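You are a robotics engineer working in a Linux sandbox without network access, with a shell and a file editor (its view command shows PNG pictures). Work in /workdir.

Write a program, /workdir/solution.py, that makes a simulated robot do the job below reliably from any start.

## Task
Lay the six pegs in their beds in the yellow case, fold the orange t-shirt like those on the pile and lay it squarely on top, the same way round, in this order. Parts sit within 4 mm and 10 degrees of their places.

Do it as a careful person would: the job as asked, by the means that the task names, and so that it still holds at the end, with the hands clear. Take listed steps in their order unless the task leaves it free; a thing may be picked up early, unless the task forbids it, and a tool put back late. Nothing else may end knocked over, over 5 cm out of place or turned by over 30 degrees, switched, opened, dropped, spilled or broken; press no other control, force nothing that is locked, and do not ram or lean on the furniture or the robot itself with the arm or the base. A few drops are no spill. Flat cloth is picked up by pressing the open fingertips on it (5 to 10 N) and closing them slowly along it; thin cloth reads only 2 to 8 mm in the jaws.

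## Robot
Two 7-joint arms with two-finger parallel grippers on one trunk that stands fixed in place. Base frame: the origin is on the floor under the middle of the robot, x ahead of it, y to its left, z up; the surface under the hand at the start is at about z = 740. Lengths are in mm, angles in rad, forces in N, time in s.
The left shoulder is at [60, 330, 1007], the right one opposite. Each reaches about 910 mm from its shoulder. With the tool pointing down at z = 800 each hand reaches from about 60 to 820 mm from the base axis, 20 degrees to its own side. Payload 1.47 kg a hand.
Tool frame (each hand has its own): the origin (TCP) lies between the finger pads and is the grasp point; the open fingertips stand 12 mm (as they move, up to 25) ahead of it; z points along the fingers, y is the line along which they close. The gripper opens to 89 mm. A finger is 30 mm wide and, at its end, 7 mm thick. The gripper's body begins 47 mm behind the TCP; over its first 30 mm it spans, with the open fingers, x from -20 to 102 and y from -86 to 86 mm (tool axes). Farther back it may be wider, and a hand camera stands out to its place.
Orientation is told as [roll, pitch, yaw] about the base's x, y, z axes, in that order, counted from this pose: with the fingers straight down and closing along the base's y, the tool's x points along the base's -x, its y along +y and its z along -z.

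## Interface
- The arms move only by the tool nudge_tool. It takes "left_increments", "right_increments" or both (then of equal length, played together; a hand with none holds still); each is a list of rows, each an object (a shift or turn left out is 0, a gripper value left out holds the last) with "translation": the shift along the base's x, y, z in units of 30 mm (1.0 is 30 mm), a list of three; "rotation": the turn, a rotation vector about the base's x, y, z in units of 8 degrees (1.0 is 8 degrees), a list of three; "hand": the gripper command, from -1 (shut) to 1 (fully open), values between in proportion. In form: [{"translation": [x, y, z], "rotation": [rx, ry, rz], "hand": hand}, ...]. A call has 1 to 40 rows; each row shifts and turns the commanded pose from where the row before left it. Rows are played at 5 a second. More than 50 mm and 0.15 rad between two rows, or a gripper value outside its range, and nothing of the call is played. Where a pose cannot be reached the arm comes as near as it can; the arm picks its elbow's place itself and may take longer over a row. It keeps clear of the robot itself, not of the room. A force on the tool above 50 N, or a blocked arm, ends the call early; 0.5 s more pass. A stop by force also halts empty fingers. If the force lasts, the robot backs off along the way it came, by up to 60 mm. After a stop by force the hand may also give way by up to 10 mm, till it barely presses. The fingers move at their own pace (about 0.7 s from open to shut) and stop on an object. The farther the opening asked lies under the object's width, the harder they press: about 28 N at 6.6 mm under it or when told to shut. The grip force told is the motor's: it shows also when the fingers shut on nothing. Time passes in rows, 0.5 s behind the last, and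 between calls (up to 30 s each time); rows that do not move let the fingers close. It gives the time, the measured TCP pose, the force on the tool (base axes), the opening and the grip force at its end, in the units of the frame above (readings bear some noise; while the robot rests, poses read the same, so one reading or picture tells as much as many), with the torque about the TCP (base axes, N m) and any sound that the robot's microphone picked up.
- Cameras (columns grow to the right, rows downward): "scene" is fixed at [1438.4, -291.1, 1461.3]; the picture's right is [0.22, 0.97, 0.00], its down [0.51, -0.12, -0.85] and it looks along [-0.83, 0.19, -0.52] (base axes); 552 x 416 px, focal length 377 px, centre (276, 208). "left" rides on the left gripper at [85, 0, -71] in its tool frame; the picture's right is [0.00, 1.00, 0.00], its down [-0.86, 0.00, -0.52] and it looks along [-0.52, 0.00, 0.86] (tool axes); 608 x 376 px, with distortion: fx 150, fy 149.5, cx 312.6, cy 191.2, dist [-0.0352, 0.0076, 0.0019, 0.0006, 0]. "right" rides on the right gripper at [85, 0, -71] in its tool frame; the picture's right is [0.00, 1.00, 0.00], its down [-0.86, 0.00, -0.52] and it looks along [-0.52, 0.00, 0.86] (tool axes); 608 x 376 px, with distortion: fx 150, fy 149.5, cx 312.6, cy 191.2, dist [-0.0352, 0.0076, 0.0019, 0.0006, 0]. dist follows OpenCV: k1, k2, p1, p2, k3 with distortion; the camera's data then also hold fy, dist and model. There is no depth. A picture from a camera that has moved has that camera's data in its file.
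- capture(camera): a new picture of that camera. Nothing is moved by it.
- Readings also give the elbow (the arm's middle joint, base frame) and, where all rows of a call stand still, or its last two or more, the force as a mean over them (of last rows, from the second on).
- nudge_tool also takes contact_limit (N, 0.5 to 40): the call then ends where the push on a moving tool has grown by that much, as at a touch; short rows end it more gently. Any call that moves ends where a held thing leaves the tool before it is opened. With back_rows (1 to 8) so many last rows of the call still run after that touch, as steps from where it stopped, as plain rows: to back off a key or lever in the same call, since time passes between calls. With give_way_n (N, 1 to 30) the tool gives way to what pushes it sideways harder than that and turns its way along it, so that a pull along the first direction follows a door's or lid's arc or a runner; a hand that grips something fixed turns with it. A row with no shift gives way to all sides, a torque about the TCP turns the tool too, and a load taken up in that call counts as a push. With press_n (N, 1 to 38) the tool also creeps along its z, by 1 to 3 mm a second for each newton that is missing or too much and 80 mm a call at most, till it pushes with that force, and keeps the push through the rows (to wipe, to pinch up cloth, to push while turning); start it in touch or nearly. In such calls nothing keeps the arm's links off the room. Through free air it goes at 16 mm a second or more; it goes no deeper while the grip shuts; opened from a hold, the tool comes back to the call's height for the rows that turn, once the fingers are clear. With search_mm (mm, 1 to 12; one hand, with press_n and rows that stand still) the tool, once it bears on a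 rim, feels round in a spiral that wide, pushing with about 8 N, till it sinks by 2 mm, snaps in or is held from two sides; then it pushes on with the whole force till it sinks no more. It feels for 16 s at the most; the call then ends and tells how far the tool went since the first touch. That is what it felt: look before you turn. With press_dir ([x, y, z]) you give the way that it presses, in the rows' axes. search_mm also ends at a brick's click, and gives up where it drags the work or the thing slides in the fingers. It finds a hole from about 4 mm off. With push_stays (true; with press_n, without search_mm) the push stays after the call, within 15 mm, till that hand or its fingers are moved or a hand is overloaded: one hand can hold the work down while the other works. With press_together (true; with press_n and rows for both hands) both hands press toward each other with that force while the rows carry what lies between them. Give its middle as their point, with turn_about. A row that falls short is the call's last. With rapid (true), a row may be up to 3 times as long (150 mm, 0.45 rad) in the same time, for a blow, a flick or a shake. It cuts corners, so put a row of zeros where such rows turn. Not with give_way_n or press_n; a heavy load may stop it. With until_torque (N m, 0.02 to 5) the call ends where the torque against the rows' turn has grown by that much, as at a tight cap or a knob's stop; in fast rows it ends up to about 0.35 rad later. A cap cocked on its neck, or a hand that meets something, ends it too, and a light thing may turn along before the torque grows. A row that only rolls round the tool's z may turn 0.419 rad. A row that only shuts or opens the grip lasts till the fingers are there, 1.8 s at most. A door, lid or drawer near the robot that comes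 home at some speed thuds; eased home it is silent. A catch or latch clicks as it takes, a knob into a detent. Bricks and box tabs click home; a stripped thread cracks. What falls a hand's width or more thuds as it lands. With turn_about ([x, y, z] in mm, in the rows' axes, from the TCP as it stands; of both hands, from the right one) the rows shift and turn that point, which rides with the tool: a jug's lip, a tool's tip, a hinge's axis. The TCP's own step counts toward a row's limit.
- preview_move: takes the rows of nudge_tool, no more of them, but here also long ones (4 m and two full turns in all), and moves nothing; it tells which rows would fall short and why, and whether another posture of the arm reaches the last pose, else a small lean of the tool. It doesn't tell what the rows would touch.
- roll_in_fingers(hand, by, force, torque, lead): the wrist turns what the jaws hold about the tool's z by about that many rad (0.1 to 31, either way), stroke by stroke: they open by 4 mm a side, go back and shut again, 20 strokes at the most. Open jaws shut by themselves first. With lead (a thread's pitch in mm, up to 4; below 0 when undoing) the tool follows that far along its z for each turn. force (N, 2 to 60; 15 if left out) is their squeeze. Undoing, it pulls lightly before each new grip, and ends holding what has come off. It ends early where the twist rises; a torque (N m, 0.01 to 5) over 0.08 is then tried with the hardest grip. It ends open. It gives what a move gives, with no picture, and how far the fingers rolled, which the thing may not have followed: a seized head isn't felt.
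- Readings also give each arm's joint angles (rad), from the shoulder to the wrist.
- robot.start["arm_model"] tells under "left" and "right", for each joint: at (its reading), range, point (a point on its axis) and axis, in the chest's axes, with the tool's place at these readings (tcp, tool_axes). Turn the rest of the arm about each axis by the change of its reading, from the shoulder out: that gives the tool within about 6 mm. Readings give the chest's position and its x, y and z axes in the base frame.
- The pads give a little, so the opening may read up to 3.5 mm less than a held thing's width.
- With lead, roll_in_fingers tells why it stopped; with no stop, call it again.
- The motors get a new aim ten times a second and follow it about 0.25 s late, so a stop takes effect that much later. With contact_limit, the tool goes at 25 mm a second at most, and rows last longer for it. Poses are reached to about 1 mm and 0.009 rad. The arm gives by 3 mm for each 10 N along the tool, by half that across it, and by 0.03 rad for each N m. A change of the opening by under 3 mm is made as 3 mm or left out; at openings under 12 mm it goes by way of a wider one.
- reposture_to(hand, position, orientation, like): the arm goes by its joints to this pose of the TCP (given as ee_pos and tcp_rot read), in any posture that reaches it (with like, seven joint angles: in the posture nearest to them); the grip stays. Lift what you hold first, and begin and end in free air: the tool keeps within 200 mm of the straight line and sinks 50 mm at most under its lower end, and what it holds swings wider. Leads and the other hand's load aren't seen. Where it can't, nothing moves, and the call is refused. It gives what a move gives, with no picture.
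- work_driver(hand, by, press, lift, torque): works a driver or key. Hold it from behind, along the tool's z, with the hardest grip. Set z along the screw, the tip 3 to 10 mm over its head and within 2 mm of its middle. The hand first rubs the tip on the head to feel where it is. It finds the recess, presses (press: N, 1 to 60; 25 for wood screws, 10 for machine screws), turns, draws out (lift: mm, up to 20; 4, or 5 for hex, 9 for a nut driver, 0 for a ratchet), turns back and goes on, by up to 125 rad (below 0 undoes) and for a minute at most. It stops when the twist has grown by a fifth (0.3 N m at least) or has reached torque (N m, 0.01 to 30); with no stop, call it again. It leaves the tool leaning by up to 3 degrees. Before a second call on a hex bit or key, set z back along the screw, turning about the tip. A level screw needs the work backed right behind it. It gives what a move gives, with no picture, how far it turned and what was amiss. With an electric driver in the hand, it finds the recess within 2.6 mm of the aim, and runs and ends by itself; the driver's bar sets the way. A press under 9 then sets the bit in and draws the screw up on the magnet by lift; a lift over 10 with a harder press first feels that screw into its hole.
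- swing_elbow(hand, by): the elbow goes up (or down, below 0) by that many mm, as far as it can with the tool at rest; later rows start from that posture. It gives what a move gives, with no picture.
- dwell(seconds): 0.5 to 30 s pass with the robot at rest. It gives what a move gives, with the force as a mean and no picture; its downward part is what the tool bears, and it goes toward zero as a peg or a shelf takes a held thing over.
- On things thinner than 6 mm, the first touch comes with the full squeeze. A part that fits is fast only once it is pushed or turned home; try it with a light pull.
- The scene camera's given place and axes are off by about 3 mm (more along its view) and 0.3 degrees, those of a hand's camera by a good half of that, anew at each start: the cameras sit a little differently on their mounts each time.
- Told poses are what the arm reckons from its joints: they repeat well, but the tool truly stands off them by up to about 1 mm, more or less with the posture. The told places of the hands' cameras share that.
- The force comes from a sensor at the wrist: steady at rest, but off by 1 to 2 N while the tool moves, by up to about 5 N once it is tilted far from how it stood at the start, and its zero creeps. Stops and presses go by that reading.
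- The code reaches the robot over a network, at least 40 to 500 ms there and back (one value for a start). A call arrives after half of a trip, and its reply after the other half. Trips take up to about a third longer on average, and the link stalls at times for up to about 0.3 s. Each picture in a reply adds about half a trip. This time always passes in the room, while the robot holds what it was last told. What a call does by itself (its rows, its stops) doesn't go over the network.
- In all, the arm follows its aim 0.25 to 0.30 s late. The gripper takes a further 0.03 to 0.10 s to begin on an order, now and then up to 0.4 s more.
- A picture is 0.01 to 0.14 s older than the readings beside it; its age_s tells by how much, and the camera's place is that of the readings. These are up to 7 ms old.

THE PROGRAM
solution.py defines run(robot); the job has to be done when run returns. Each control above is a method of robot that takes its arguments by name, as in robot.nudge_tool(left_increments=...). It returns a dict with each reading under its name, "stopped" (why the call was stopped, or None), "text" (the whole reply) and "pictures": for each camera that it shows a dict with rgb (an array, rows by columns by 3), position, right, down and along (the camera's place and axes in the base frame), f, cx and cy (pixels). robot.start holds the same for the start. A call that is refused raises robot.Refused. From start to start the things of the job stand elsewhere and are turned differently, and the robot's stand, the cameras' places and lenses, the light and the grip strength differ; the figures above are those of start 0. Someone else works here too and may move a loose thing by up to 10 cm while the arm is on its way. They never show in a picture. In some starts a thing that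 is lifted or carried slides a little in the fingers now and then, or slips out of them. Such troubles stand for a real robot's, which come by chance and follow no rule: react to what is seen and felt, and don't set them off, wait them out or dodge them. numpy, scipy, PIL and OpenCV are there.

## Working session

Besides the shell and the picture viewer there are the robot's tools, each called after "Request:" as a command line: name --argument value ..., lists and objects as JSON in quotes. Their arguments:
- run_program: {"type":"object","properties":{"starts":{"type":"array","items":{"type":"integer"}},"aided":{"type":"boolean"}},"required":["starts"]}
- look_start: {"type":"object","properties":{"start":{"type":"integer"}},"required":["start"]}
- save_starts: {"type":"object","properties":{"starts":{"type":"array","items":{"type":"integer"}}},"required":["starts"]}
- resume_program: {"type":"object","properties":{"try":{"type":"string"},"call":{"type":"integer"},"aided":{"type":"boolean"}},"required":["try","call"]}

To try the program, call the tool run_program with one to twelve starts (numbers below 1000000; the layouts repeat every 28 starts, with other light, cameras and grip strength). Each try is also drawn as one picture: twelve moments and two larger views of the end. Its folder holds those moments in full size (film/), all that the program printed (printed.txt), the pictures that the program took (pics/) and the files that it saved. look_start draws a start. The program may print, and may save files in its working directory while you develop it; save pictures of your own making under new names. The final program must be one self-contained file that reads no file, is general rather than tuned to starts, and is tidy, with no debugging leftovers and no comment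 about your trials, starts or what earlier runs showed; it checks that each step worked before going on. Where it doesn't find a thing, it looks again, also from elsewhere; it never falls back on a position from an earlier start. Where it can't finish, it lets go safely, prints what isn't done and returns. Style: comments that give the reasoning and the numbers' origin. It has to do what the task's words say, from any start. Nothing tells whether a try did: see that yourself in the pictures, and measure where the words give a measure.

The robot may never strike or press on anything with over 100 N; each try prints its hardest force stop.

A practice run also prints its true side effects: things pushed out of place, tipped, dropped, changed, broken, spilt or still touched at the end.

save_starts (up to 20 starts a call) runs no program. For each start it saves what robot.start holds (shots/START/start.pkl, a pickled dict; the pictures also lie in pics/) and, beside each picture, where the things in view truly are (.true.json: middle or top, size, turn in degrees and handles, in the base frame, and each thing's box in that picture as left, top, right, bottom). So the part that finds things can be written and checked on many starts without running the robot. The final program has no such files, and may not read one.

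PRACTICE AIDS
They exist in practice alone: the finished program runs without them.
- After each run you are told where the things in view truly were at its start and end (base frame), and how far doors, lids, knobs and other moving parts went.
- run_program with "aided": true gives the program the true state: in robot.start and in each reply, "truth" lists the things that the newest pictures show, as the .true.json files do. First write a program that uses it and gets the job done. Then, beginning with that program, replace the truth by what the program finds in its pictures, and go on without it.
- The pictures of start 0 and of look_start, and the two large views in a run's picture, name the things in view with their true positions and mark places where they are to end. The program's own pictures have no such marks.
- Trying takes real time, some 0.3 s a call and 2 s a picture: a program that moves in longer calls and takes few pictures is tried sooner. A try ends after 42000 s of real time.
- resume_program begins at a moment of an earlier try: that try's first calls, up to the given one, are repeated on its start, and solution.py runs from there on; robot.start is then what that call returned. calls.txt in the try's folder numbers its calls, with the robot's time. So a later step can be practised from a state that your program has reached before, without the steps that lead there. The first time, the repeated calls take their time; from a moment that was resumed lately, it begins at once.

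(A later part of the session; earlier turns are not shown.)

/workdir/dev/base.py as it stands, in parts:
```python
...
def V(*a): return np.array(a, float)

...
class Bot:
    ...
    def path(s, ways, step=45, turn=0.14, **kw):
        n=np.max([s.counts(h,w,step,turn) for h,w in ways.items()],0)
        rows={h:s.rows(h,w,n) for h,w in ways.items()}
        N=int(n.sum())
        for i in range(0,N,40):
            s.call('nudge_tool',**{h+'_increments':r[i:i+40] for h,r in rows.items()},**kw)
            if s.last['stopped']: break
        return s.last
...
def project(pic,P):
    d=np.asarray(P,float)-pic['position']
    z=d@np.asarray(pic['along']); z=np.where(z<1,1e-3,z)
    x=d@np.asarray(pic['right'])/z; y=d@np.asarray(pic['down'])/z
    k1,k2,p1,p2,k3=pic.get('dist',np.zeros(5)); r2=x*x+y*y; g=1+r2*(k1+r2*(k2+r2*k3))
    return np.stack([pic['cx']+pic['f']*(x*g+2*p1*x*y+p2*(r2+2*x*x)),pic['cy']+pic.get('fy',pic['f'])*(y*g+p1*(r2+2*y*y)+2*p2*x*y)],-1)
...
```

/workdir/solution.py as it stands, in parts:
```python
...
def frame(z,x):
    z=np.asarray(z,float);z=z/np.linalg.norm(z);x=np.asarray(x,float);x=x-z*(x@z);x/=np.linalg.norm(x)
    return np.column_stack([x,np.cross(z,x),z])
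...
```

View /workdir/tmp/m1.png

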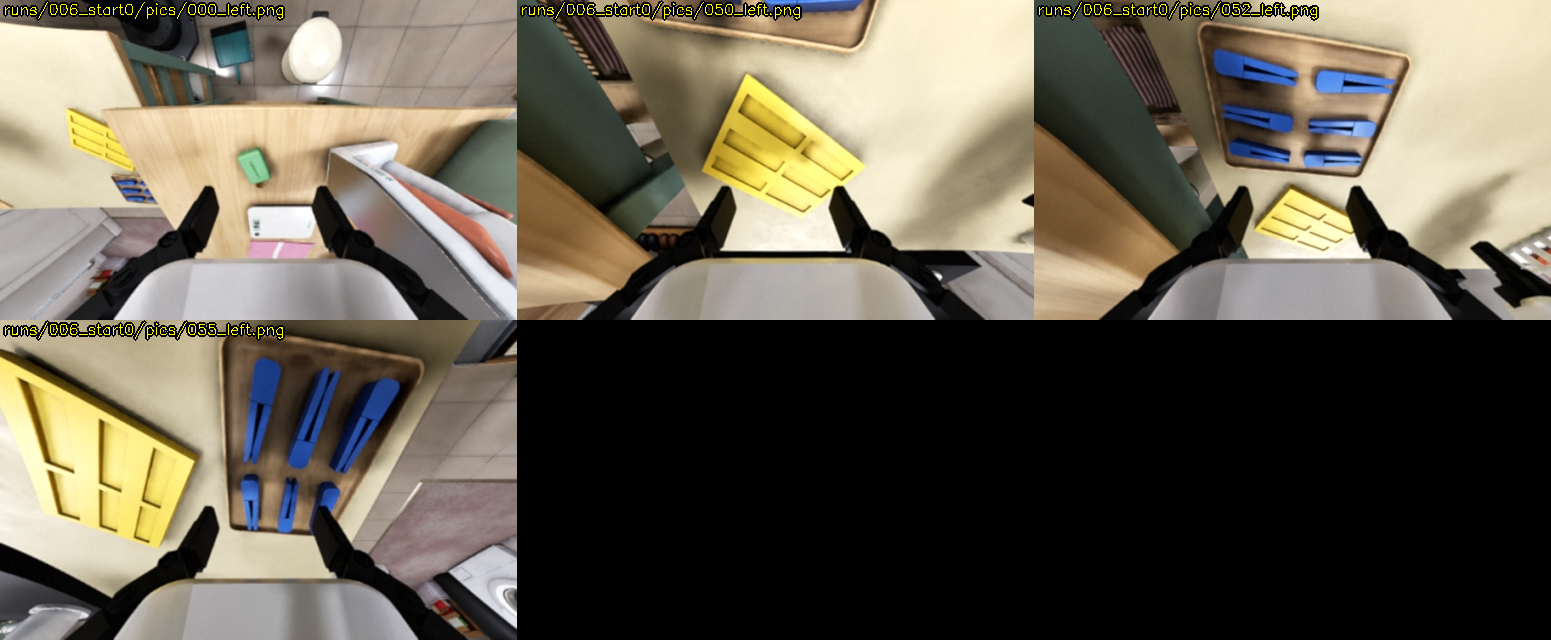

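```bash
cd /workdir; cat runs/006_start0/pics/055_left.json | head -c 700; cat > dev/picio.py <<'E'
import json,cv2,numpy as np
def load(f):
    f=f.replace('.png','').replace('.json','')
    d=json.load(open(f+'.json')); d['rgb']=cv2.imread(f+'.png')[...,::-1].copy()
    for k in ('position','right','down','along'): d[k]=np.array(d[k],float)
    return d
E
python3 - <<'E'
import sys; sys.path.insert(0,'dev')
from base import *; from picio import load
import json
T=json.load(open('shots/0/pics/000_scene.true.json'))['things']; print(T[0]); print([(t['centre'],t['yaw']) for t in T[1:7]])
def rect(pic,c,yaw,z,W,H,res):
    a=np.radians(yaw);u=V(np.cos(a),np.sin(a),0);v=V(np.sin(a),-np.cos(a),0)
    A,B=np.meshgrid(np.arange(-W,W,res),np.arange(-H,H,res))
    P=V(c[0],c[1],z)+A[...,None]*u+B[...,None]*v
    uv=project(pic,P).astype(np.float32)
    im=cv2.remap(pic['rgb'],uv[...,0],uv[...,1],cv2.INTER_CUBIC)[...,::-1].copy()
    for x in range(-W,W,10): cv2.line(im,(int((x+W)/res),0),(int((x+W)/res),16 if x%50==0 else 8),(0,0,255),1)
    for y in range(-H,H,10): cv2.line(im,(0,int((y+H)/res)),(16 if y%50==0 else 8,int((y+H)/res)),(0,0,255),1)
    return im
a=rect(load('runs/006_start0/pics/050_left'),T[0]['centre'],T[0]['yaw'],755,100,80,0.25)
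b=rect(load('runs/006_start0/pics/055_left'),T[0]['centre'],T[0]['yaw'],755,100,80,0.25)
c=rect(load('runs/006_start0/pics/055_left'),(738,180),90,760,100,80,0.25)
d=rect(load('runs/006_start0/pics/052_left'),(738,160),90,760,100,80,0.25)
cv2.imwrite('tmp/m1.png',np.vstack([np.hstack([a,b]),np.hstack([c,d])]))
E
```

```text
{"position": [700.0, 213.1, 870.2], "right": [1.0, -0.0034, -0.0042], "down": [-0.0008, -0.8568, 0.5157], "along": [-0.0053, -0.5157, -0.8568], "f": 150.0, "cx": 312.6, "cy": 191.2, "fy": 149.5, "dist": [-0.0352, 0.0076, 0.0019, 0.0006, 0], "model": "radial", "age_s": 0.068}{'name': 'yellow peg case', 'centre': [520.0, 137.0, 747.0], 'size': [184.0, 140.0, 15.0], 'yaw': -125.0, 'tilt': 0, 'foot_top_z': [740.0, 755.0], 'box': [306, 216, 373, 255]}
[([683.0, 114.0, 752.0], 89.0), ([694.0, 208.0, 752.0], 76.0), ([727.0, 109.0, 752.0], -93.0), ([738.0, 203.0, 752.0], -103.0), ([771.0, 104.0, 752.0], 87.0), ([782.0, 198.0, 752.0], 78.0)]
```

View /workdir/tmp/m1.png

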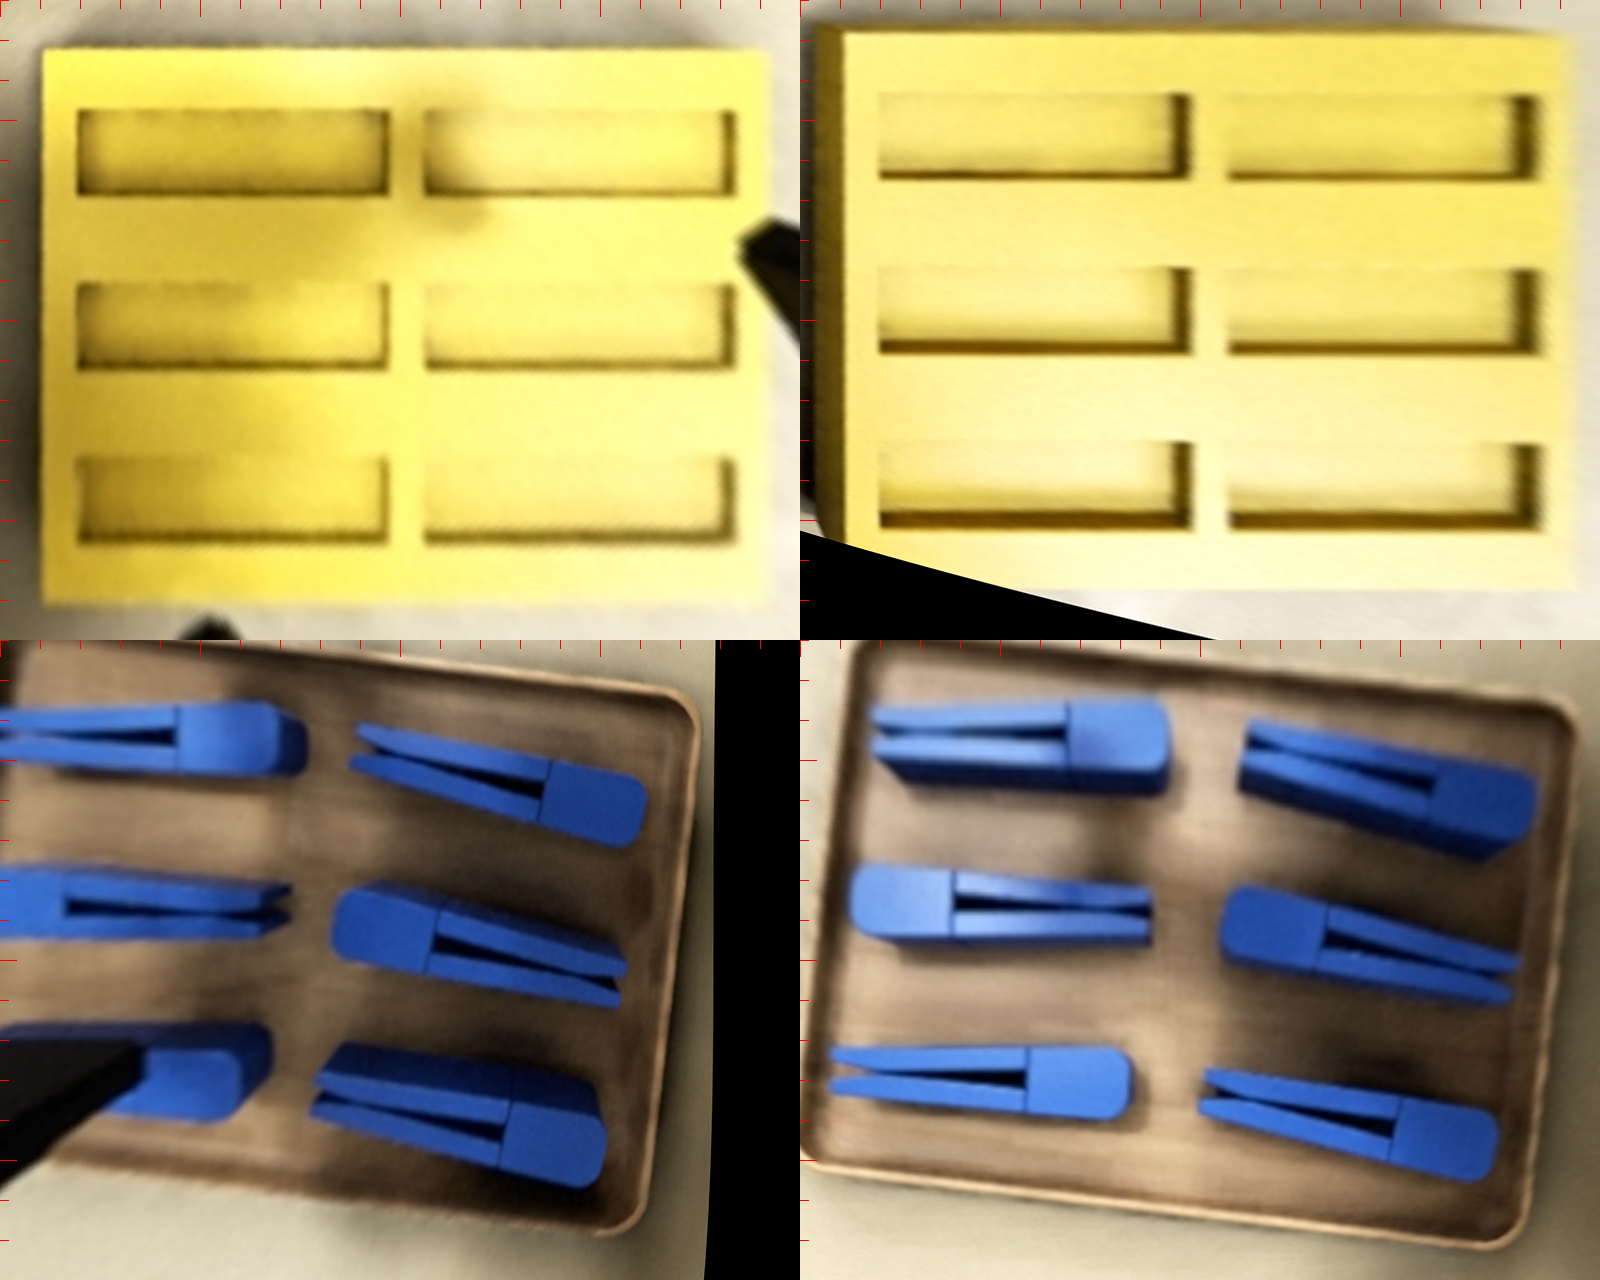

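```bash
cd /workdir; python3 - <<'E'
import pickle,numpy as np
for s in range(28):
    st=pickle.load(open(f'shots/{s}/start.pkl','rb'))
    print(s,np.round(st['left_ee_pos']).astype(int),np.round(st['left_joint angles'],1),np.round(st['right_ee_pos']).astype(int),np.round(st['right_joint angles'],1),np.round(st['chest position']).astype(int))
for h in ('left','right'):
    m=st['arm_model'][h]
    print(h,[ (np.round(j['range'],2).tolist(),np.round(j['point']).astype(int).tolist()) for j in m['joints']] if isinstance(m,dict) and 'joints' in m else m)
E
```

```text
0 [ 453  664 1058] [-0.5  0.1 -0.3  1.6  0.   1.4  2.4] [ 406 -221 1094] [ 1.4 -0.6 -0.8  2.  -0.4  1.6 -2.4] [   0    0 1007]
1 [ 284  662 1052] [-0.5 -0.3 -0.4  2.1 -0.1  1.3  2.3] [ 461  -46 1104] [ 0.5  0.1  0.2  1.6 -0.   1.5 -2.5] [   0    0 1007]
2 [ 302  649 1086] [-0.6 -0.3 -0.3  2.  -0.1  1.4  2.3] [ 450 -108 1035] [ 0.5 -0.1 -0.   2.  -0.   1.3 -2.6] [   0    0 1007]
3 [ 352  604 1055] [-0.9 -0.3  0.1  2.1  0.   1.3  2.3] [ 421 -193 1088] [ 1.4 -0.5 -0.8  2.  -0.4  1.5 -2.4] [   0    0 1007]
4 [ 397  238 1105] [ 1.5 -0.7 -0.8  2.  -0.5  1.7 -2.4] [ 474 -136 1043] [ 0.4 -0.1 -0.   1.9  0.   1.3 -2.7] [   0    0 1007]
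5 [ 436  320 1045] [ 1.1 -0.6 -0.9  2.1 -0.4  1.4 -2.7] [ 444 -130 1030] [ 0.9 -0.2 -0.4  2.  -0.1  1.3 -2.6] [   0    0 1007]
6 [ 300  651 1090] [-0.2 -0.3 -0.6  2.  -0.2  1.5  2.4] [ 385  -73 1097] [ 0.7 -0.2 -0.   1.9 -0.   1.5 -2.5] [   0    0 1007]
7 [ 342  615 1113] [-1.  -0.3  0.1  1.9  0.   1.5  2.3] [ 365 -142 1088] [ 1.  -0.4 -0.4  2.1 -0.2  1.5 -2.4] [   0    0 1007]
8 [ 329  627 1053] [-1.  -0.3  0.1  2.1  0.   1.3  2.3] [ 428 -176 1047] [ 1.5 -0.5 -0.9  2.1 -0.4  1.4 -2.4] [   0    0 1007]
9 [ 322  633 1023] [-0.5 -0.3 -0.3  2.2 -0.1  1.3  2.4] [ 451 -103 1025] [ 0.5 -0.1 -0.   2.  -0.   1.3 -2.6] [   0    0 1007]
10 [ 401  336 1065] [ 1.1 -0.7 -0.7  2.2 -0.5  1.5 -2.7] [ 389  -48 1085] [ 0.6 -0.2  0.1  1.9  0.   1.4 -2.4] [   0    0 1007]
11 [ 295  654 1118] [-0.6 -0.3 -0.3  1.9 -0.1  1.5  2.3] [ 386  -68 1068] [ 0.6 -0.2  0.   2.   0.   1.4 -2.5] [   0    0 1007]
12 [ 458  660 1054] [-0.5  0.1 -0.2  1.6  0.   1.4  2.4] [ 405 -224 1055] [ 1.4 -0.6 -0.8  2.2 -0.4  1.5 -2.4] [   0    0 1007]
13 [ 447  356 1046] [-1.  -0.5  0.8  2.1  0.3  1.4  2.8] [ 450 -109 1012] [ 0.5 -0.1 -0.   2.  -0.   1.2 -2.6] [   0    0 1007]
14 [ 429  317 1064] [ 0.9 -0.5 -0.7  2.1 -0.3  1.4 -2.8] [ 387  -59 1071] [ 0.6 -0.2  0.1  1.9  0.   1.4 -2.5] [   0    0 1007]
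15 [ 450  668 1058] [-0.5  0.1 -0.3  1.6  0.   1.4  2.4] [ 398 -234 1103] [ 1.4 -0.7 -0.7  2.  -0.4  1.6 -2.4] [   0    0 1007]
16 [ 302  649 1057] [-0.6 -0.3 -0.3  2.1 -0.1  1.4  2.3] [ 374 -115 1072] [ 1.  -0.4 -0.3  2.1 -0.1  1.4 -2.4] [   0    0 1007]
17 [ 430  293 1010] [ 1.  -0.5 -0.7  2.3 -0.3  1.3 -2.7] [ 443 -133 1057] [ 1.  -0.2 -0.5  2.  -0.1  1.4 -2.6] [   0    0 1007]
18 [ 427  180 1081] [ 1.  -0.3 -0.5  2.  -0.2  1.4 -2.6] [ 377 -108 1118] [ 1.  -0.3 -0.3  1.9 -0.1  1.5 -2.4] [   0    0 1007]
19 [ 394  244 1105] [ 1.5 -0.8 -0.8  2.  -0.5  1.7 -2.4] [ 382  -85 1062] [ 0.8 -0.3 -0.1  2.  -0.   1.4 -2.5] [   0    0 1007]
20 [ 463  272 1033] [ 0.6 -0.3 -0.4  2.1 -0.1  1.3 -2.9] [ 444 -131 1041] [ 1.  -0.2 -0.5  2.  -0.1  1.3 -2.6] [   0    0 1007]
21 [ 451  668 1011] [-0.7  0.1 -0.1  1.8  0.   1.3  2.4] [ 422 -190 1062] [ 1.4 -0.5 -0.8  2.1 -0.4  1.4 -2.4] [   0    0 1007]
22 [ 392  246 1113] [ 1.5 -0.8 -0.8  2.  -0.5  1.7 -2.4] [ 381  -89 1103] [ 0.8 -0.3 -0.1  1.9 -0.   1.5 -2.5] [   0    0 1007]
23 [ 450  669 1050] [-0.3  0.1 -0.5  1.6  0.1  1.4  2.4] [ 436 -157 1050] [ 1.5 -0.4 -0.9  2.  -0.3  1.4 -2.4] [   0    0 1007]
24 [ 451  667 1046] [-0.3  0.1 -0.5  1.7  0.1  1.4  2.4] [ 362 -149 1117] [ 1.1 -0.5 -0.4  2.  -0.2  1.6 -2.4] [   0    0 1007]
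25 [ 298  652 1118] [-0.6 -0.3 -0.3  1.9 -0.1  1.5  2.3] [ 446 -124 1048] [ 0.8 -0.1 -0.3  2.  -0.   1.3 -2.6] [   0    0 1007]
26 [ 344  309 1111] [ 1.  -0.8 -0.5  2.2 -0.4  1.7 -2.6] [ 457  -70 1028] [ 0.5 -0.   0.1  1.9  0.   1.3 -2.6] [   0    0 1007]
27 [ 277  667 1085] [-0.  -0.4 -0.8  2.  -0.3  1.5  2.4] [ 455  -85 1029] [ 0.5 -0.   0.1  1.9  0.   1.3 -2.6] [   0    0 1007]
left {'at': [-0.01361, -0.4098, -0.79395, 1.96664, -0.28833, 1.47323, 2.40663], 'range': [[-3.05433, 3.05433], [-2.02458, 2.05949], [-3.05433, 3.05433], [-0.05236, 3.15905], [-3.05433, 3.05433], [-1.65806, 3.10669], [-3.05433, 3.05433]], 'point': [[60.0, 330.0, 0.0], [60.0, 330.0, 0.0], [-56.7, 328.4, 268.7], [-23.5, 366.3, 283.4], [219.7, 616.3, 324.5], [219.7, 616.3, 324.5], [276.2, 667.4, 227.6]], 'axis': [[0.0, 0.0, -1.0], [-0.0136, 0.9999, 0.0], [0.3985, 0.0054, -0.9172], [-0.6635, 0.6921, -0.2842], [-0.7379, -0.6681, 0.0959], [-0.6713, 0.7412, -0.0011], [-0.0019, -0.0002, 1.0]], 'slides': [False, False, False, False, False, False, False], 'tcp': [276.5, 667.4, 77.8], 'tool_axes': [[-1.0, -0.0009, -0.0019], [-0.0009, 1.0, 0.0002], [0.0019, 0.0002, -1.0]]}
right {'at': [0.48189, -0.0473, 0.07138, 1.91655, 0.00401, 1.27235, -2.5892], 'range': [[-3.05433, 3.05433], [-2.02458, 2.05949], [-3.05433, 3.05433], [-0.05236, 3.15905], [-3.05433, 3.05433], [-1.65806, 3.10669], [-3.05433, 3.05433]], 'point': [[60.0, -330.0, 0.0], [60.0, -330.0, 0.0], [47.7, -336.4, 292.7], [92.3, -308.9, 295.2], [390.3, -125.0, 268.5], [390.3, -125.0, 268.5], [455.0, -85.1, 171.5]], 'axis': [[0.0, 0.0, 1.0], [-0.4634, 0.8861, 0.0], [-0.0419, -0.0219, 0.9989], [-0.5254, 0.8509, -0.0034], [0.8138, 0.5013, -0.2941], [-0.5244, 0.8515, 0.0005], [-0.0003, 0.0004, -1.0]], 'slides': [False, False, False, False, False, False, False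], 'tcp': [454.9, -85.0, 21.7], 'tool_axes': [[-1.0, 0.0004, 0.0003], [0.0004, 1.0, 0.0004], [-0.0003, 0.0004, -1.0]]}
```

```bash
mkdir -p /workdir/dev/src; cd /workdir/dev/src; cat > 10_rig.py <<'E'
"""Lay six pegs in their case, then fold the T-shirt and lay it on the pile.

Lengths are in mm, angles in degrees, and places in the robot's base frame.
A hand's place is always that of its shut fingertips.
"""
import cv2
import numpy as np
from scipy.spatial.transform import Rotation

TABLE = 740.0
SIDE = {'left': 1, 'right': -1}
OTHER = {'left': 'right', 'right': 'left'}
OPEN = 89.0
TIP = 25.0      # the shut fingertips stand this far ahead of the TCP
UP = np.array([0.0, 0.0, 1.0])


class Setback(Exception):
    """A step did not work; the text says how."""


def vec(*parts):
    return np.hstack(parts).astype(float)


def norm(v):
    return float(np.linalg.norm(v))


def heading(angle):
    """Level unit vector at this angle from the base's x."""
    return vec(np.cos(np.radians(angle)), np.sin(np.radians(angle)), 0)


def bearing(v):
    return float(np.degrees(np.arctan2(v[1], v[0])))


def nearest_turn(angle, to, period=360):
    """The angle that is the same as this one and lies nearest to another."""
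    return to + (angle - to + period / 2) % period - period / 2


# ---------------------------------------------------------------- moving

def tool(yaw, lean=(0, 0)):
    """Axes of a tool that is turned by yaw and then leant.

    The lean is a level vector: it tells where the fingers point, and its
    length by how many degrees. The camera is on the left at yaw -90, ahead at
    -180 and on the right at -270; the wrist's stops lie around 0 and -360.
    """
    swing = Rotation.from_rotvec(np.radians([lean[1], -lean[0], 0]))
    twist = Rotation.from_euler('z', yaw, degrees=True)
    return (swing * twist).as_matrix() @ np.diag([-1.0, 1.0, -1.0])


def yaw_and_lean(axes, near=-180):
    """The inverse of tool(), as one vector."""
    z = axes[:, 2]
    lean = z[:2] * np.degrees(np.arctan2(norm(z[:2]), -z[2])) / max(norm(z[:2]), 1e-9)
    return vec(nearest_turn(bearing((tool(-180, lean).T @ axes)[[0, 1], 0] * [1, -1]) - 180, near), lean)


def within_reach(hand, tip, axes):
    """These axes, leant away from the shoulder as far as the reach demands.

    From the arm's model: the last joint's bend lies 272 mm behind the tips,
    the wrist's centre 76 mm beside that, and it gets 640 mm from the shoulder.
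    """
    shoulder = vec(60, 330 * SIDE[hand], 1007)
    hinge = np.cross(-UP, heading(bearing(tip - shoulder)))
    for angle in np.radians(np.arange(80)):
        leant = Rotation.from_rotvec(hinge * angle).as_matrix() @ axes
        z = leant[:, 2]
        bend = tip - 272 * z - shoulder
        beside = bend - z * (bend @ z)
        if norm(bend - 76 * beside / norm(beside)) < 628:
            break
    return leant


class Rig:
    """The robot, with its last readings."""

    def __init__(self, robot):
        self.robot = robot
        self.state = robot.start

    def axes(self, hand):
        turn = Rotation.from_euler('xyz', self.state[hand + '_tcp_rot'])
        return turn.as_matrix() @ tool(0)

    def tip(self, hand):
        return vec(self.state[hand + '_ee_pos']) + TIP * self.axes(hand)[:, 2]

    def opening(self, hand):
        return self.state[hand + '_grip_width']

    def force(self, hand):
        return vec(self.state[hand + '_contact_force'])

    def look(self, camera):
        return Picture(self.robot.capture(camera=camera)['pictures'][camera])

    def play(self, rows, **options):
        """Play rows for one hand or both; False if the call was stopped."""
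        for first in range(0, len(next(iter(rows.values()))), 40):
            self.state = self.robot.nudge_tool(
                **{hand + '_increments': r[first:first + 40] for hand, r in rows.items()}, **options)
            if self.state['stopped']:
                return False
        return True

    def move(self, ways, step=40, **options):
        """Move hands together along waypoints (tip, axes, opening).

        None keeps what was. Yaw and lean change evenly, so no turn passes the
        wrist's stop; the last joint tells on which side of it a hand is now.
        """
        knots = {}
        for hand, way in ways.items():
            tip, axes = self.tip(hand), self.axes(hand)
            near = SIDE[hand] * np.degrees(self.state[hand + '_joint angles'][6]) - 180
            knots[hand] = [vec(tip, yaw_and_lean(axes, near))]
            for new_tip, new_axes, _ in way:
                tip = tip if new_tip is None else vec(new_tip)
                if new_axes is None:
                    knots[hand].append(vec(tip, knots[hand][-1][3:]))
                else:
                    knots[hand].append(vec(tip, yaw_and_lean(within_reach(hand, tip, new_axes))))
        # A row may turn by 8.6 degrees; yaw and lean add up at the worst.
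        counts = np.max([[max(1, norm(d[:3]) / step, (abs(d[3]) + norm(d[4:])) / 8)
                          for d in np.diff(k, axis=0)] for k in knots.values()], axis=0)
        rows = {hand: [] for hand in ways}
        for hand, k in knots.items():
            for start, end, count, (_, _, opening) in zip(k, k[1:], np.ceil(counts), ways[hand]):
                poses = np.linspace(start, end, int(count) + 1)
                for a, b in zip(poses, poses[1:]):
                    was, will = tool(a[3], a[4:]), tool(b[3], b[4:])
                    shift = b[:3] - a[:3] - TIP * (will[:, 2] - was[:, 2])
                    turn = np.degrees(Rotation.from_matrix(will @ was.T).as_rotvec())
                    row = {'translation': (shift / 30).tolist(), 'rotation': (turn / 8).tolist()}
                    if opening is not None:
                        row['hand'] = 2 * opening / OPEN - 1
                    rows[hand].append(row)
        return self.play(rows, **options)

    def go(self, hand, tip=None, axes=None, opening=None, **options):
        return self.move({hand: [(tip, axes, opening)]}, **options)

    def grip(self, hands, opening, **options):
        """Open or shut the fingers on the spot."""
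        return self.play({hand: [{'hand': 2 * opening / OPEN - 1}] for hand in hands}, **options)

    def touch_down(self, hand, lowest):
        """Sink till the hand feels something; tells whether it did."""
        return not self.go(hand, vec(self.tip(hand)[:2], lowest), step=4, contact_limit=3)


E
cat > 20_see.py <<'E'
# ---------------------------------------------------------------- seeing

class Picture:
    """A picture with its camera."""

    def __init__(self, data):
        self.rgb = np.asarray(data['rgb'], np.float32)
        self.position = vec(data['position'])
        self.axes = np.array([data['right'], data['down'], data['along']], float)
        self.focal = vec(data['f'], data.get('fy', data['f']))
        self.centre = vec(data['cx'], data['cy'])
        self.dist = vec(data.get('dist', np.zeros(5)))
        # Below row 295 a hand's camera shows only its own gripper.
        self.rows = 295 if 'dist' in data else len(self.rgb) - 1

    def pixels(self, points):
        seen = (points - self.position) @ self.axes.T
        x, y = (seen[..., i] / np.maximum(seen[..., 2], 1.0) for i in (0, 1))
        k1, k2, p1, p2, k3 = self.dist
        r2 = x * x + y * y
        radial = 1 + r2 * (k1 + r2 * (k2 + r2 * k3))
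        bent = np.stack([x * radial + 2 * p1 * x * y + p2 * (r2 + 2 * x * x),
                         y * radial + 2 * p2 * x * y + p1 * (r2 + 2 * y * y)], axis=-1)
        return np.clip(self.centre + self.focal * bent, -9, 9999)

    def sample(self, image, points):
        """The image's values at a 2-D array of places; NaN where out of view."""
        u, v = np.moveaxis(self.pixels(points).astype(np.float32), -1, 0)
        values = cv2.remap(np.asarray(image, np.float32), u, v, cv2.INTER_LINEAR)
        values[(u < 0) | (v < 0) | (u > image.shape[1] - 1) | (v > self.rows)] = np.nan
        return values

    def blueness(self):
        r, g, b = np.moveaxis(self.rgb, -1, 0)
        return (b - np.maximum(r, 0.8 * g)) / (b + r + 30)

    def yellowness(self):
        r, g, b = np.moveaxis(self.rgb, -1, 0)
        return (np.minimum(r, g) - b) / (np.maximum(r, g) + 30) - np.maximum(r - 1.3 * g, 0) / (r + 30)

    def is_finger(self):
        """The fingers are black; a peg's shaded side is dark too, but blue."""
        black = (self.rgb.max(axis=-1) < 48) & (self.blueness() < 0.15)
        return cv2.dilate(cv2.erode(black.astype(np.uint8), np.ones((3, 3))), np.ones((6, 6))) > 0


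class Grid:
    """A level raster over the table: rows go along x, columns along y."""

    def __init__(self, low, high, pitch):
        self.low, self.pitch = vec(low), pitch
        self.xy = np.stack(np.meshgrid(*(np.arange(a, b, pitch) for a, b in zip(low, high)),
                                       indexing='ij'), axis=-1).astype(float)
        self.shape = self.xy.shape[:2]

    def view(self, picture, image, z):
        """The image as if all that it shows lay at the height z."""
        return picture.sample(image, np.dstack([self.xy, np.full(self.shape, z)]))

    def draw(self, *polygons):
        mask = np.zeros(self.shape, np.uint8)
        for polygon in polygons:
            cells = (np.asarray(polygon)[:, 1::-1] - self.low[::-1]) / self.pitch
            cv2.fillPoly(mask, [np.round(cells * 8).astype(np.int32)], 1, shift=3)
        return mask > 0


def placed(points, pose):
    """Points of a thing's own frame, for a thing at the pose (x, y, yaw)."""
    return pose[:2] + np.asarray(points, float) @ np.array([heading(pose[2])[:2], heading(pose[2] + 90)[:2]])


def box(length, width):
    return np.array([[-1, -1], [1, -1], [1, 1], [-1, 1]]) * [length / 2, width / 2]


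def find_boxes(grid, score, size, margin, count, turn_step=6):
    """Poses of boxes of this size that score higher than the band round them.

    Gives up to count pairs (contrast, pose), the best first. The weakest side
    of the band counts most, so that a strip of something larger is no match.
    """
    reach = grid.pitch * np.ceil((norm(size) / 2 + 1.5 * margin) / grid.pitch)
    stamp = Grid([-reach] * 2, [reach + 0.1] * 2, grid.pitch)
    score = np.nan_to_num(score).astype(np.float32)
    yaws = np.arange(0, 180, turn_step)
    contrasts = []
    for yaw in yaws:
        pose = vec(0, 0, yaw)
        inner = stamp.draw(placed(box(*(vec(size) - 3)), pose))
        band = stamp.draw(placed(box(*(vec(size) + 2 * margin)), pose))
        band &= ~stamp.draw(placed(box(*size), pose))
        left = stamp.xy @ heading(yaw + 90)[:2] > 0
        means = [cv2.filter2D(score, -1, (m / m.sum()).astype(np.float32), borderType=cv2.BORDER_CONSTANT)
                 for m in (inner, band & left, band & ~left)]
        contrasts.append(means[0] - 0.75 * np.maximum(*means[1:]) - 0.25 * np.minimum(*means[1:]))
    best, best_yaw = np.max(contrasts, axis=0), yaws[np.argmax(contrasts, axis=0)]
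    found = []
    for _ in range(count):
        cell = np.unravel_index(np.argmax(best), best.shape)
        found.append((best[cell], vec(grid.xy[cell], best_yaw[cell])))
        best[grid.draw(placed(box(*(1.7 * vec(size))), found[-1][1]))] = -1
    return found


def fit_prism(picture, score, outline, bottom, top, pose, searches, scalable=False):
    """Fit an upright prism's silhouette to the edges where the score falls.

    The outline runs counterclockwise. Each of the searches is how far to either
    side an edge is looked for. Gives the pose, the apparent scale and the share
    of the visible outline that has an edge within 1 mm.
    """
    ends = np.roll(outline, -1, axis=0)
    points, normals = [], []
    for a, b in zip(outline, ends):
        count = max(1, int(norm(b - a) / 2.5))
        points += [a + (b - a) * (i + 0.5) / count for i in range(count)]
        normals += [heading(bearing(b - a) - 90)[:2]] * count
    points, normals = np.array(points), np.array(normals)
    score = np.where(picture.is_finger(), np.nan, score)
    pose, scale, share = vec(pose), 1.0, 0.0
    for search in searches:
        p = placed(points * scale, pose)
        n = placed(normals, vec(0, 0, pose[2]))
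        # Where a side faces the camera, its foot bounds the silhouette.
        z = np.where(np.sum(n * (picture.position[:2] - p), axis=1) > 0, bottom, top)
        offsets = np.arange(-search - 1, search + 1.01, 0.25)
        line = p[:, None] + offsets[:, None] * n[:, None]
        values = picture.sample(score, np.dstack([line, np.broadcast_to(z[:, None], line.shape[:2])]))
        seen = ~np.isnan(values).any(axis=1)
        if seen.sum() < 12:
            return pose, scale, 0.0
        p, n = p[seen], n[seen]
        fall = np.maximum(values[seen, :-8] - values[seen, 8:], 0)
        peak = fall.max(axis=1)
        crest = np.maximum(fall - 0.7 * peak[:, None], 0) + 1e-9
        miss = crest @ offsets[4:-4] / crest.sum(axis=1)
        arm = p - pose[:2]
        columns = [n[:, 0], n[:, 1], (arm[:, 0] * n[:, 1] - arm[:, 1] * n[:, 0]) / 50,
                   np.sum(arm * n, axis=1) / 50 * scalable]
        slopes = np.column_stack(columns)
        strength = np.clip(peak / (np.percentile(peak, 75) + 1e-9), 0, 1) ** 2
        change = np.zeros(4)
        for _ in range(6):
            weight = strength / (1 + ((miss - slopes @ change) / (0.25 * search)) ** 2)
            change = np.linalg.solve(slopes.T * weight @ slopes + 0.05 * np.eye(4), slopes.T * weight @ miss)
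        pose += vec(change[:2], np.degrees(change[2] / 50))
        scale += change[3] / 50
        share = np.mean((np.abs(miss - slopes @ change) < 1) & (peak > 0.04))
    return pose, scale, share


E
cat > 30_pegs.py <<'E'
# ---------------------------------------------------------------- the pegs

# Shapes as measured in rectified pictures of the hand's camera. A bed is 79 by
# 22 mm and 4 mm deep, which leaves a peg 1.5 mm of play to each side.
CASE_SIZE, CASE_TOP, BED_DEPTH = (184, 140), TABLE + 15, 4
BEDS = np.array([(u, v) for u in (-44, 44) for v in (-44, 0, 44)])
PEG_SIZE, PEG_HEIGHT, TRAY_FLOOR = (76, 19), 16, TABLE + 4
PEG_OUTLINE = np.array([(-38, -6.2), (12, -9), (32, -9.3), (36.5, -7.5), (38, -3.5),
                        (38, 3.5), (36.5, 7.5), (32, 9.3), (12, 9), (-38, 6.2)])
PEG_GRASP = 14      # from the middle toward the head, whose sides are parallel
PEG_BELOW = 6.5     # so much stays below the fingertips: the bed's depth and 2.5 mm
PEG_OPENING = 33    # halfway into the 25 mm gaps between the pegs, fingers included


def across(pose):
    """Axes for jaws that shut across this pose's length.

    Of the two yaws, take the one with the camera away from the high bench on
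    the left and well away from the wrist's stop.
    """
    return tool(nearest_turn(pose[2], -245, 180))


def lies_on(pose, case):
    return bool(np.all(np.abs(placed([pose[:2] - case[:2]], vec(0, 0, -case[2]))) < vec(CASE_SIZE) / 2))


def fit_case(picture, case, search):
    return fit_prism(picture, picture.yellowness(), box(*CASE_SIZE), TABLE, CASE_TOP, case,
                     [search, search, 3, 2, 2], scalable=True)


def fit_peg(picture, pose, bottom, search, turns=(0, 180)):
    """The peg's pose, with the yaw toward its head, and the fit's quality."""
    score = np.clip(picture.blueness(), -0.1, 0.35)
    fits = [fit_prism(picture, score, PEG_OUTLINE, bottom, bottom + PEG_HEIGHT, pose + [0, 0, turn],
                      [search, search, 2, 2]) for turn in turns]
    pose, _, share = max(fits, key=lambda fit: fit[2])
    return pose, share


def find_case(picture, grid):
    score = np.clip(grid.view(picture, picture.yellowness(), CASE_TOP - 4), 0, 0.6)
    (contrast, case), = find_boxes(grid, score, CASE_SIZE, 14, 1)
    return case if contrast > 0.08 else None


def find_pegs(picture, grid, count):
    score = np.clip(grid.view(picture, picture.blueness(), TRAY_FLOOR + 12) * 5 - 0.4, 0, 1)
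    return [pose for contrast, pose in find_boxes(grid, score, (76, 17), 9, count) if contrast > 0.33]


def survey_pegs(rig, middle):
    """The case and all six pegs, seen from above the middle or from near it."""
    grid = Grid((200, -150), (920, 520), 2.5)
    for shift, height in (((0, 0), 260), ((0, -60), 380), ((-90, 60), 300), ((90, 20), 300), ((0, -200), 340)):
        # The camera stands 85 mm right of the tips and sees more to its left.
        rig.go('left', vec(middle + shift + [0, 40], TABLE + height), tool(-270), OPEN)
        picture = rig.look('left')
        case, pegs = find_case(picture, grid), find_pegs(picture, grid, 6)
        if case is not None and len(pegs) == 6:
            break
    if case is None:
        raise Setback('the case was not found')
    return fit_case(picture, case, 8)[0], pegs


def pick_peg(rig, peg, bottom):
    """Take the peg after a close look; gives its pose in the hand's frame."""
    rig.go('left', vec(peg[:2], CASE_TOP + 55), across(peg), PEG_OPENING)
    picture = rig.look('left')
    near = find_pegs(picture, Grid(peg[:2] - 70, peg[:2] + 70, 1.5), 4)
    near = [pose for pose in near if norm(pose[:2] - peg[:2]) < 18]
    if not near:
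        raise Setback('the peg has been moved')
    peg, share = fit_peg(picture, near[0], bottom, 4)
    if share < 0.4:
        raise Setback('the peg does not show clearly')
    spot = placed([(PEG_GRASP, 0)], peg)[0]
    axes = within_reach('left', vec(spot, bottom), across(peg))
    # A leant hand touches with one finger's corner; it shuts about the peg's middle.
    corner = abs(axes[2, 0]) * 15 + abs(axes[2, 1]) * (PEG_OPENING / 2 + 7)
    spot = spot + axes[:2, 2] * 3
    rig.move({'left': [(vec(spot, bottom + 45), axes, None), (vec(spot, bottom + corner + 22), None, None)]})
    rig.touch_down('left', TABLE + corner - 3)
    floor = rig.tip('left')[2] - corner + 0.7
    if floor > bottom + 9:
        rig.go('left', rig.tip('left') + 50 * UP)
        raise Setback('the fingers came down on something beside the peg')
    if bottom == CASE_TOP - BED_DEPTH:
        floor -= BED_DEPTH
    rig.go('left', vec(spot, floor + max(PEG_BELOW, corner + 0.5)))
    below = rig.tip('left')[2] - floor
    rig.grip(['left'], 8)
    rig.go('left', vec(spot, CASE_TOP + 30), step=20)
    if not 12 < rig.opening('left') < 24:
        raise Setback('the peg is not in the fingers')
    head = heading(peg[2]) @ rig.axes('left')[:, 0]
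    return np.sign(head), below


def seat_peg(rig, case, bed, head, below):
    """Lay the held peg in its bed, steering by pictures that show them both."""
    def hand_pose():
        return vec(rig.tip('left')[:2], bearing(head * rig.axes('left')[:, 0]))

    held = vec(-PEG_GRASP, 0, 0)
    # On the way the peg's underside stays 6 mm over the pegs that lie there.
    height = CASE_TOP - BED_DEPTH + PEG_HEIGHT + 6 + below
    axes = across(case)
    goal = placed([bed], case)[0] + PEG_GRASP * head * axes[:2, 0]
    for look in range(6):
        rig.go('left', vec(goal, height), axes, step=30)
        if rig.opening('left') < 12:
            raise Setback('the peg slipped out')
        picture = rig.look('left')
        seen, scale, share = fit_case(picture, case, 5)
        if share < 0.5 or abs(scale - 1) > 0.05:
            found = find_case(picture, Grid(case[:2] - 240, case[:2] + 240, 2.5))
            if found is None:
                case = survey_pegs(rig, case[:2])[0]
            else:
                case = vec(found[:2], nearest_turn(found[2], case[2], 180))
            axes = across(case)
            goal = placed([bed], case)[0] + PEG_GRASP * head * axes[:2, 0]
            continue
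        case, hand = seen, hand_pose()
        guess = vec(placed([held[:2]], hand)[0], hand[2] + held[2])
        peg, share = fit_peg(picture, guess, rig.tip('left')[2] - below, 7, turns=[0])
        if share < 0.4:
            peg = guess
        held = vec(placed([peg[:2] - hand[:2]], vec(0, 0, -hand[2]))[0], peg[2] - hand[2])
        turn = nearest_turn(case[2] - peg[2], 0, 180)
        goal = placed([bed * scale], case)[0] - placed([held[:2]], vec(0, 0, hand[2] + turn))[0]
        axes = tool(yaw_and_lean(rig.axes('left'))[0] + turn)
        if norm(goal - hand[:2]) < 6 and abs(turn) < 4:
            break
    else:
        raise Setback('the case could not be kept in view')
    rig.move({'left': [(vec(goal, height), axes, None), (vec(goal, CASE_TOP + below + 3), None, None)]}, step=10)
    rig.touch_down('left', CASE_TOP - BED_DEPTH + below - 4)
    if rig.tip('left')[2] - below > CASE_TOP - BED_DEPTH / 2:
        rig.play({'left': [{}, {}]}, press_n=8, search_mm=4)
    rig.grip(['left'], PEG_OPENING - 3)
    rig.go('left', rig.tip('left') + 40 * UP, step=20)


def is_seated(rig, case, bed):
    """Whether the peg under the hand lies within its bed's play."""
    picture = rig.look('left')
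    case, scale, _ = fit_case(picture, case, 8)
    middle = placed([bed * scale], case)[0]
    peg, share = fit_peg(picture, vec(middle, case[2]), CASE_TOP - BED_DEPTH, 5)
    along, aside = np.abs(placed([peg[:2] - middle], vec(0, 0, -case[2]))[0])
    return share > 0.5 and along < 2.3 and aside < 2.2 and abs(nearest_turn(peg[2] - case[2], 0, 180)) < 4


def lay_pegs(rig):
    """Fill the beds one by one, with a fresh survey before each peg."""
    middle, perched = vec(620, 220), None
    for _ in range(18):
        case, pegs = survey_pegs(rig, middle)
        free, loose = [], list(pegs)
        for bed in BEDS:
            spot = placed([bed], case)[0]
            inside = [peg for peg in loose if norm(peg[:2] - spot) < 7
                      and abs(nearest_turn(peg[2] - case[2], 0, 180)) < 10
                      and (perched is None or norm(spot - perched) > 20)]
            loose = [peg for peg in loose if not any(peg is other for other in inside)]
            if not inside:
                free.append(bed)
        if not free:
            return
        if not loose:
            raise Setback('%d of the pegs could not be found' % len(free))
        middle = (case[:2] + np.mean(loose, axis=0)[:2]) / 2
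        # Pegs astray on the case go first, as they may lie in the way.
        peg = min(loose, key=lambda pose: norm(pose[:2] - case[:2]))
        bed = min(free, key=lambda b: norm(placed([b], case)[0] - peg[:2]) * (1 if lies_on(peg, case) else -1))
        perched = None
        try:
            head, below = pick_peg(rig, peg, CASE_TOP - 2 if lies_on(peg, case) else TRAY_FLOOR)
            seat_peg(rig, case, bed, head, below)
            if not is_seated(rig, case, bed):
                perched = placed([bed], case)[0]
        except Setback as setback:
            print('Trying again:', setback)
            put_down_peg(rig)
    raise Setback('not all the pegs lie in their beds')


def put_down_peg(rig):
    """Whatever the left hand still holds is set down, not dropped."""
    if 12 < rig.opening('left') < 24:
        rig.touch_down('left', TABLE)
        rig.grip(['left'], PEG_OPENING)
    rig.go('left', rig.tip('left') + 50 * UP, step=20)


E
cat > ../overlay.py <<'E'

# ===== development overlay: logging only =====
import time as _time, sys as _sys
def log(*a):
    with open('log.txt','a') as f: print(*a,file=f)
def fm(v,d=0): return None if v is None else (np.round(np.asarray(v,float),d).tolist() if d else np.round(np.asarray(v,float)).astype(int).tolist())
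THINGS={}; NOW=[]; CALL=[0]
class Spy:
    def __init__(s,robot):
        s.r=robot; s.start=robot.start; s.Refused=robot.Refused; s.note(robot.start)
    def note(s,r):
        if r.get('truth') is not None and r.get('pictures'):
            NOW[:]=r['truth']
        for t in r.get('truth',[]): THINGS[t['name']]=t
    def __getattr__(s,name):
        def call(**kw):
            t=_time.time(); r=getattr(s.r,name)(**kw); CALL[0]+=1; s.note(r)
            f=_sys._getframe(1); who=[]
            while f and len(who)<2:
                if f.f_code.co_name not in ('play','move','go','grip','look','touch_down','wrapped','<listcomp>','<dictcomp>'): who.append(f.f_code.co_name)
                f=f.f_back
            if name=='capture':
                import pickle
                sh=THINGS.get('orange t-shirt')
                pickle.dump((r['pictures'][kw['camera']],list(NOW),who),open(f'cap_{CALL[0]:03d}.pkl','wb'))
                log(f"#{CALL[0]} cap {kw['camera']} {who[0]}",*([fm(sh['own_corners']),fm(sh['neck']),sh['lies_open']] if sh and 'peg' not in ''.join(who) else []))
            else:
                hs=[h for h in SIDE if h+'_increments' in kw] or list(SIDE)
                log(f"#{CALL[0]} {who[0]} t={r['time_s']} r={_time.time()-t:.0f}",*[f"{h[0].upper()}={fm(r[h+'_ee_pos'],1 if 'peg' in ''.join(who) else 0)} w{r[h+'_grip_width']} g{r[h+'_gripper_force']:.0f} {fm(r[h+'_contact_force'])}" for h in hs],(r.get('stopped') or '')[:110],*['!!'+l[:190] for l in r['text'].split('\n') if 'reach' in l or 'sound' in l or 'sank' in l])
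            return r
        return call
def spy_on(*names):
    for n in names:
        def make(f,n):
            def wrapped(*a,**k):
                r=f(*a,**k)
                def show(x):
                    if isinstance(x,(tuple,list)): return [show(y) for y in x]
                    if isinstance(x,np.ndarray): return fm(x,1) if x.size<20 else x.shape
                    if isinstance(x,(float,np.floating)): return round(float(x),3)
                    return x
                log('   ',n,show(r)); return r
            return wrapped
        globals()[n]=make(globals()[n],n)
_print=print
def print(*a,**k):
    _print(*a,**k)
    if 'file' not in k: log('>>>',*a)
E
cat > ../build.sh <<'E'
#!/bin/sh
# build.sh EXPERIMENT: core + logging overlay + experiment
cd /workdir; cat dev/src/*.py dev/overlay.py "$1" > solution.py; python3 -m py_compile solution.py
E
chmod +x ../build.sh; cat > ../x_pegs.py <<'E'
spy_on('fit_case','fit_peg','find_case','find_pegs','is_seated','pick_peg')
def run(robot):
    rig=Rig(Spy(robot))
    rig.move({'left':[(vec(500,270,1050),tool(-270),None)],'right':[(vec(480,-330,1080),tool(-180),None)]})
    try: lay_pegs(rig)
    except Setback as s: print('Not done:',s)
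    for p,y in (((620,-480,1030),-180),((560,-330,1050),-270),((560,-130,1050),-270)):
        rig.go('right',vec(p),tool(y)); rig.look('right')
    rig.look('scene')
E
cd /workdir; dev/build.sh dev/x_pegs.py; python3 - <<'E'
import sys; sys.path.insert(0,'dev'); sys.path.insert(0,'.')
from solution import *; from picio import load
import solution as S, time
for y,l in ((-90,(10,20)),(-270,(0,80)),(-180,(0,0)),(-330,(-30,5)),(-20,(3,-90))): print(y,l,yaw_and_lean(tool(y,l)).round(2))
print(tool(-270).round(2), tool(-90,(0,-30)).round(2))
import os; os.chdir('tmp')
for f in ('050','052','055'):
    p=Picture(load(f'../runs/006_start0/pics/{f}_left')); t=time.time()
    g=Grid((200,-150),(920,520),2.5); c=S.find_case(p,g); print(c, S.fit_case(p,c,8)); pg=S.find_pegs(p,g,6); print(time.time()-t)
    for q in pg: print('  ',q,S.fit_peg(p,q,744,4))
E
```

```text
-90 (10, 20) [-90.  10.  20.]
-270 (0, 80) [-270.    0.   80.]
-180 (0, 0) [-180.    0.    0.]
-330 (-30, 5) [-330.  -30.    5.]
-20 (3, -90) [-20.   3. -90.]
[[ 0. -1.  0.]
 [-1. -0.  0.]
 [ 0.  0. -1.]] [[-0.    1.    0.  ]
 [ 0.87  0.   -0.5 ]
 [-0.5  -0.   -0.87]]
[517.5 137.5  54. ] (array([518.74593646, 137.46254433,  54.98612458]), np.float64(0.9924941958590132), np.float64(0.9794238683127572))
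0.945793867111206
   [670.  112.5  84. ] (array([679.85824676, 111.23567526, 273.69843712]), np.float64(0.6896551724137931))
[545.  152.5 144. ] (array([549.94183068, 139.60014403, 145.07337471]), np.float64(0.9962549996149315), np.float64(0.3598130841121495))
1.0497076511383057
   [767.5 105.   84. ] (array([767.30194876, 103.99262067,  87.26789745]), np.float64(0.9393939393939394))
   [735. 205.  78.] (array([733.67656998, 202.91602819, 257.76515787]), np.float64(0.8717948717948718))
   [777.5 197.5  78. ] (array([777.89103506, 197.18002346,  78.37658081]), np.float64(0.9574468085106383))
   [692.5 207.5  78. ] (array([692.27842897, 206.67592858, 261.39711379]), np.float64(0.5932203389830508))
   [725.  107.5  84. ] (array([722.60936387, 108.34246468, 267.0824076 ]), np.float64(0.5606060606060606))
   [682.5 115.   84. ] (array([678.79949351, 113.45653912, 264.41177996]), np.float64(0.5303030303030303))
[525. 130.  60.] (array([531.03474262, 137.57000344,  54.93953384]), np.float64(0.8827672180130619), np.float64(0.7244444444444444))
0.841174840927124
   [725.  102.5  84. ] (array([724.67670076, 106.54926986,  92.28666535]), np.float64(0.5303030303030303))
   [735.  197.5  78. ] (array([736.12385814, 199.68977525, 257.27513891]), np.float64(0.95))
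   [682.5 112.5  90. ] (array([682.19330146, 110.31989418,  90.10526895]), np.float64(0.9180327868852459))
   [692.5 205.   72. ] (array([693.18010725, 204.28024024,  76.26292049]), np.float64(0.9545454545454546))
   [777.5 195.   78. ] (array([779.18342655, 195.56747237, 252.91604579]), np.float64(0.7727272727272727))
   [772.5 110.  108. ] (array([769.28826278, 118.58930363,  89.87674884]), np.float64(0.5121951219512195))
```

```bash
cd /workdir; python3 - <<'E'
p='dev/src/20_see.py'; s=open(p).read()
s=s.replace("share = np.mean((np.abs(miss - slopes @ change) < 1) & (peak > 0.04))","share = np.mean((peak > 0.04) / (1 + (miss - slopes @ change) ** 2))")
s=s.replace("of the visible outline that has an edge within 1 mm.","of the visible outline that has an edge; one that is 1 mm off counts half.")
open(p,'w').write(s)
E
dev/build.sh dev/x_pegs.py
```

```text
(no output)
```

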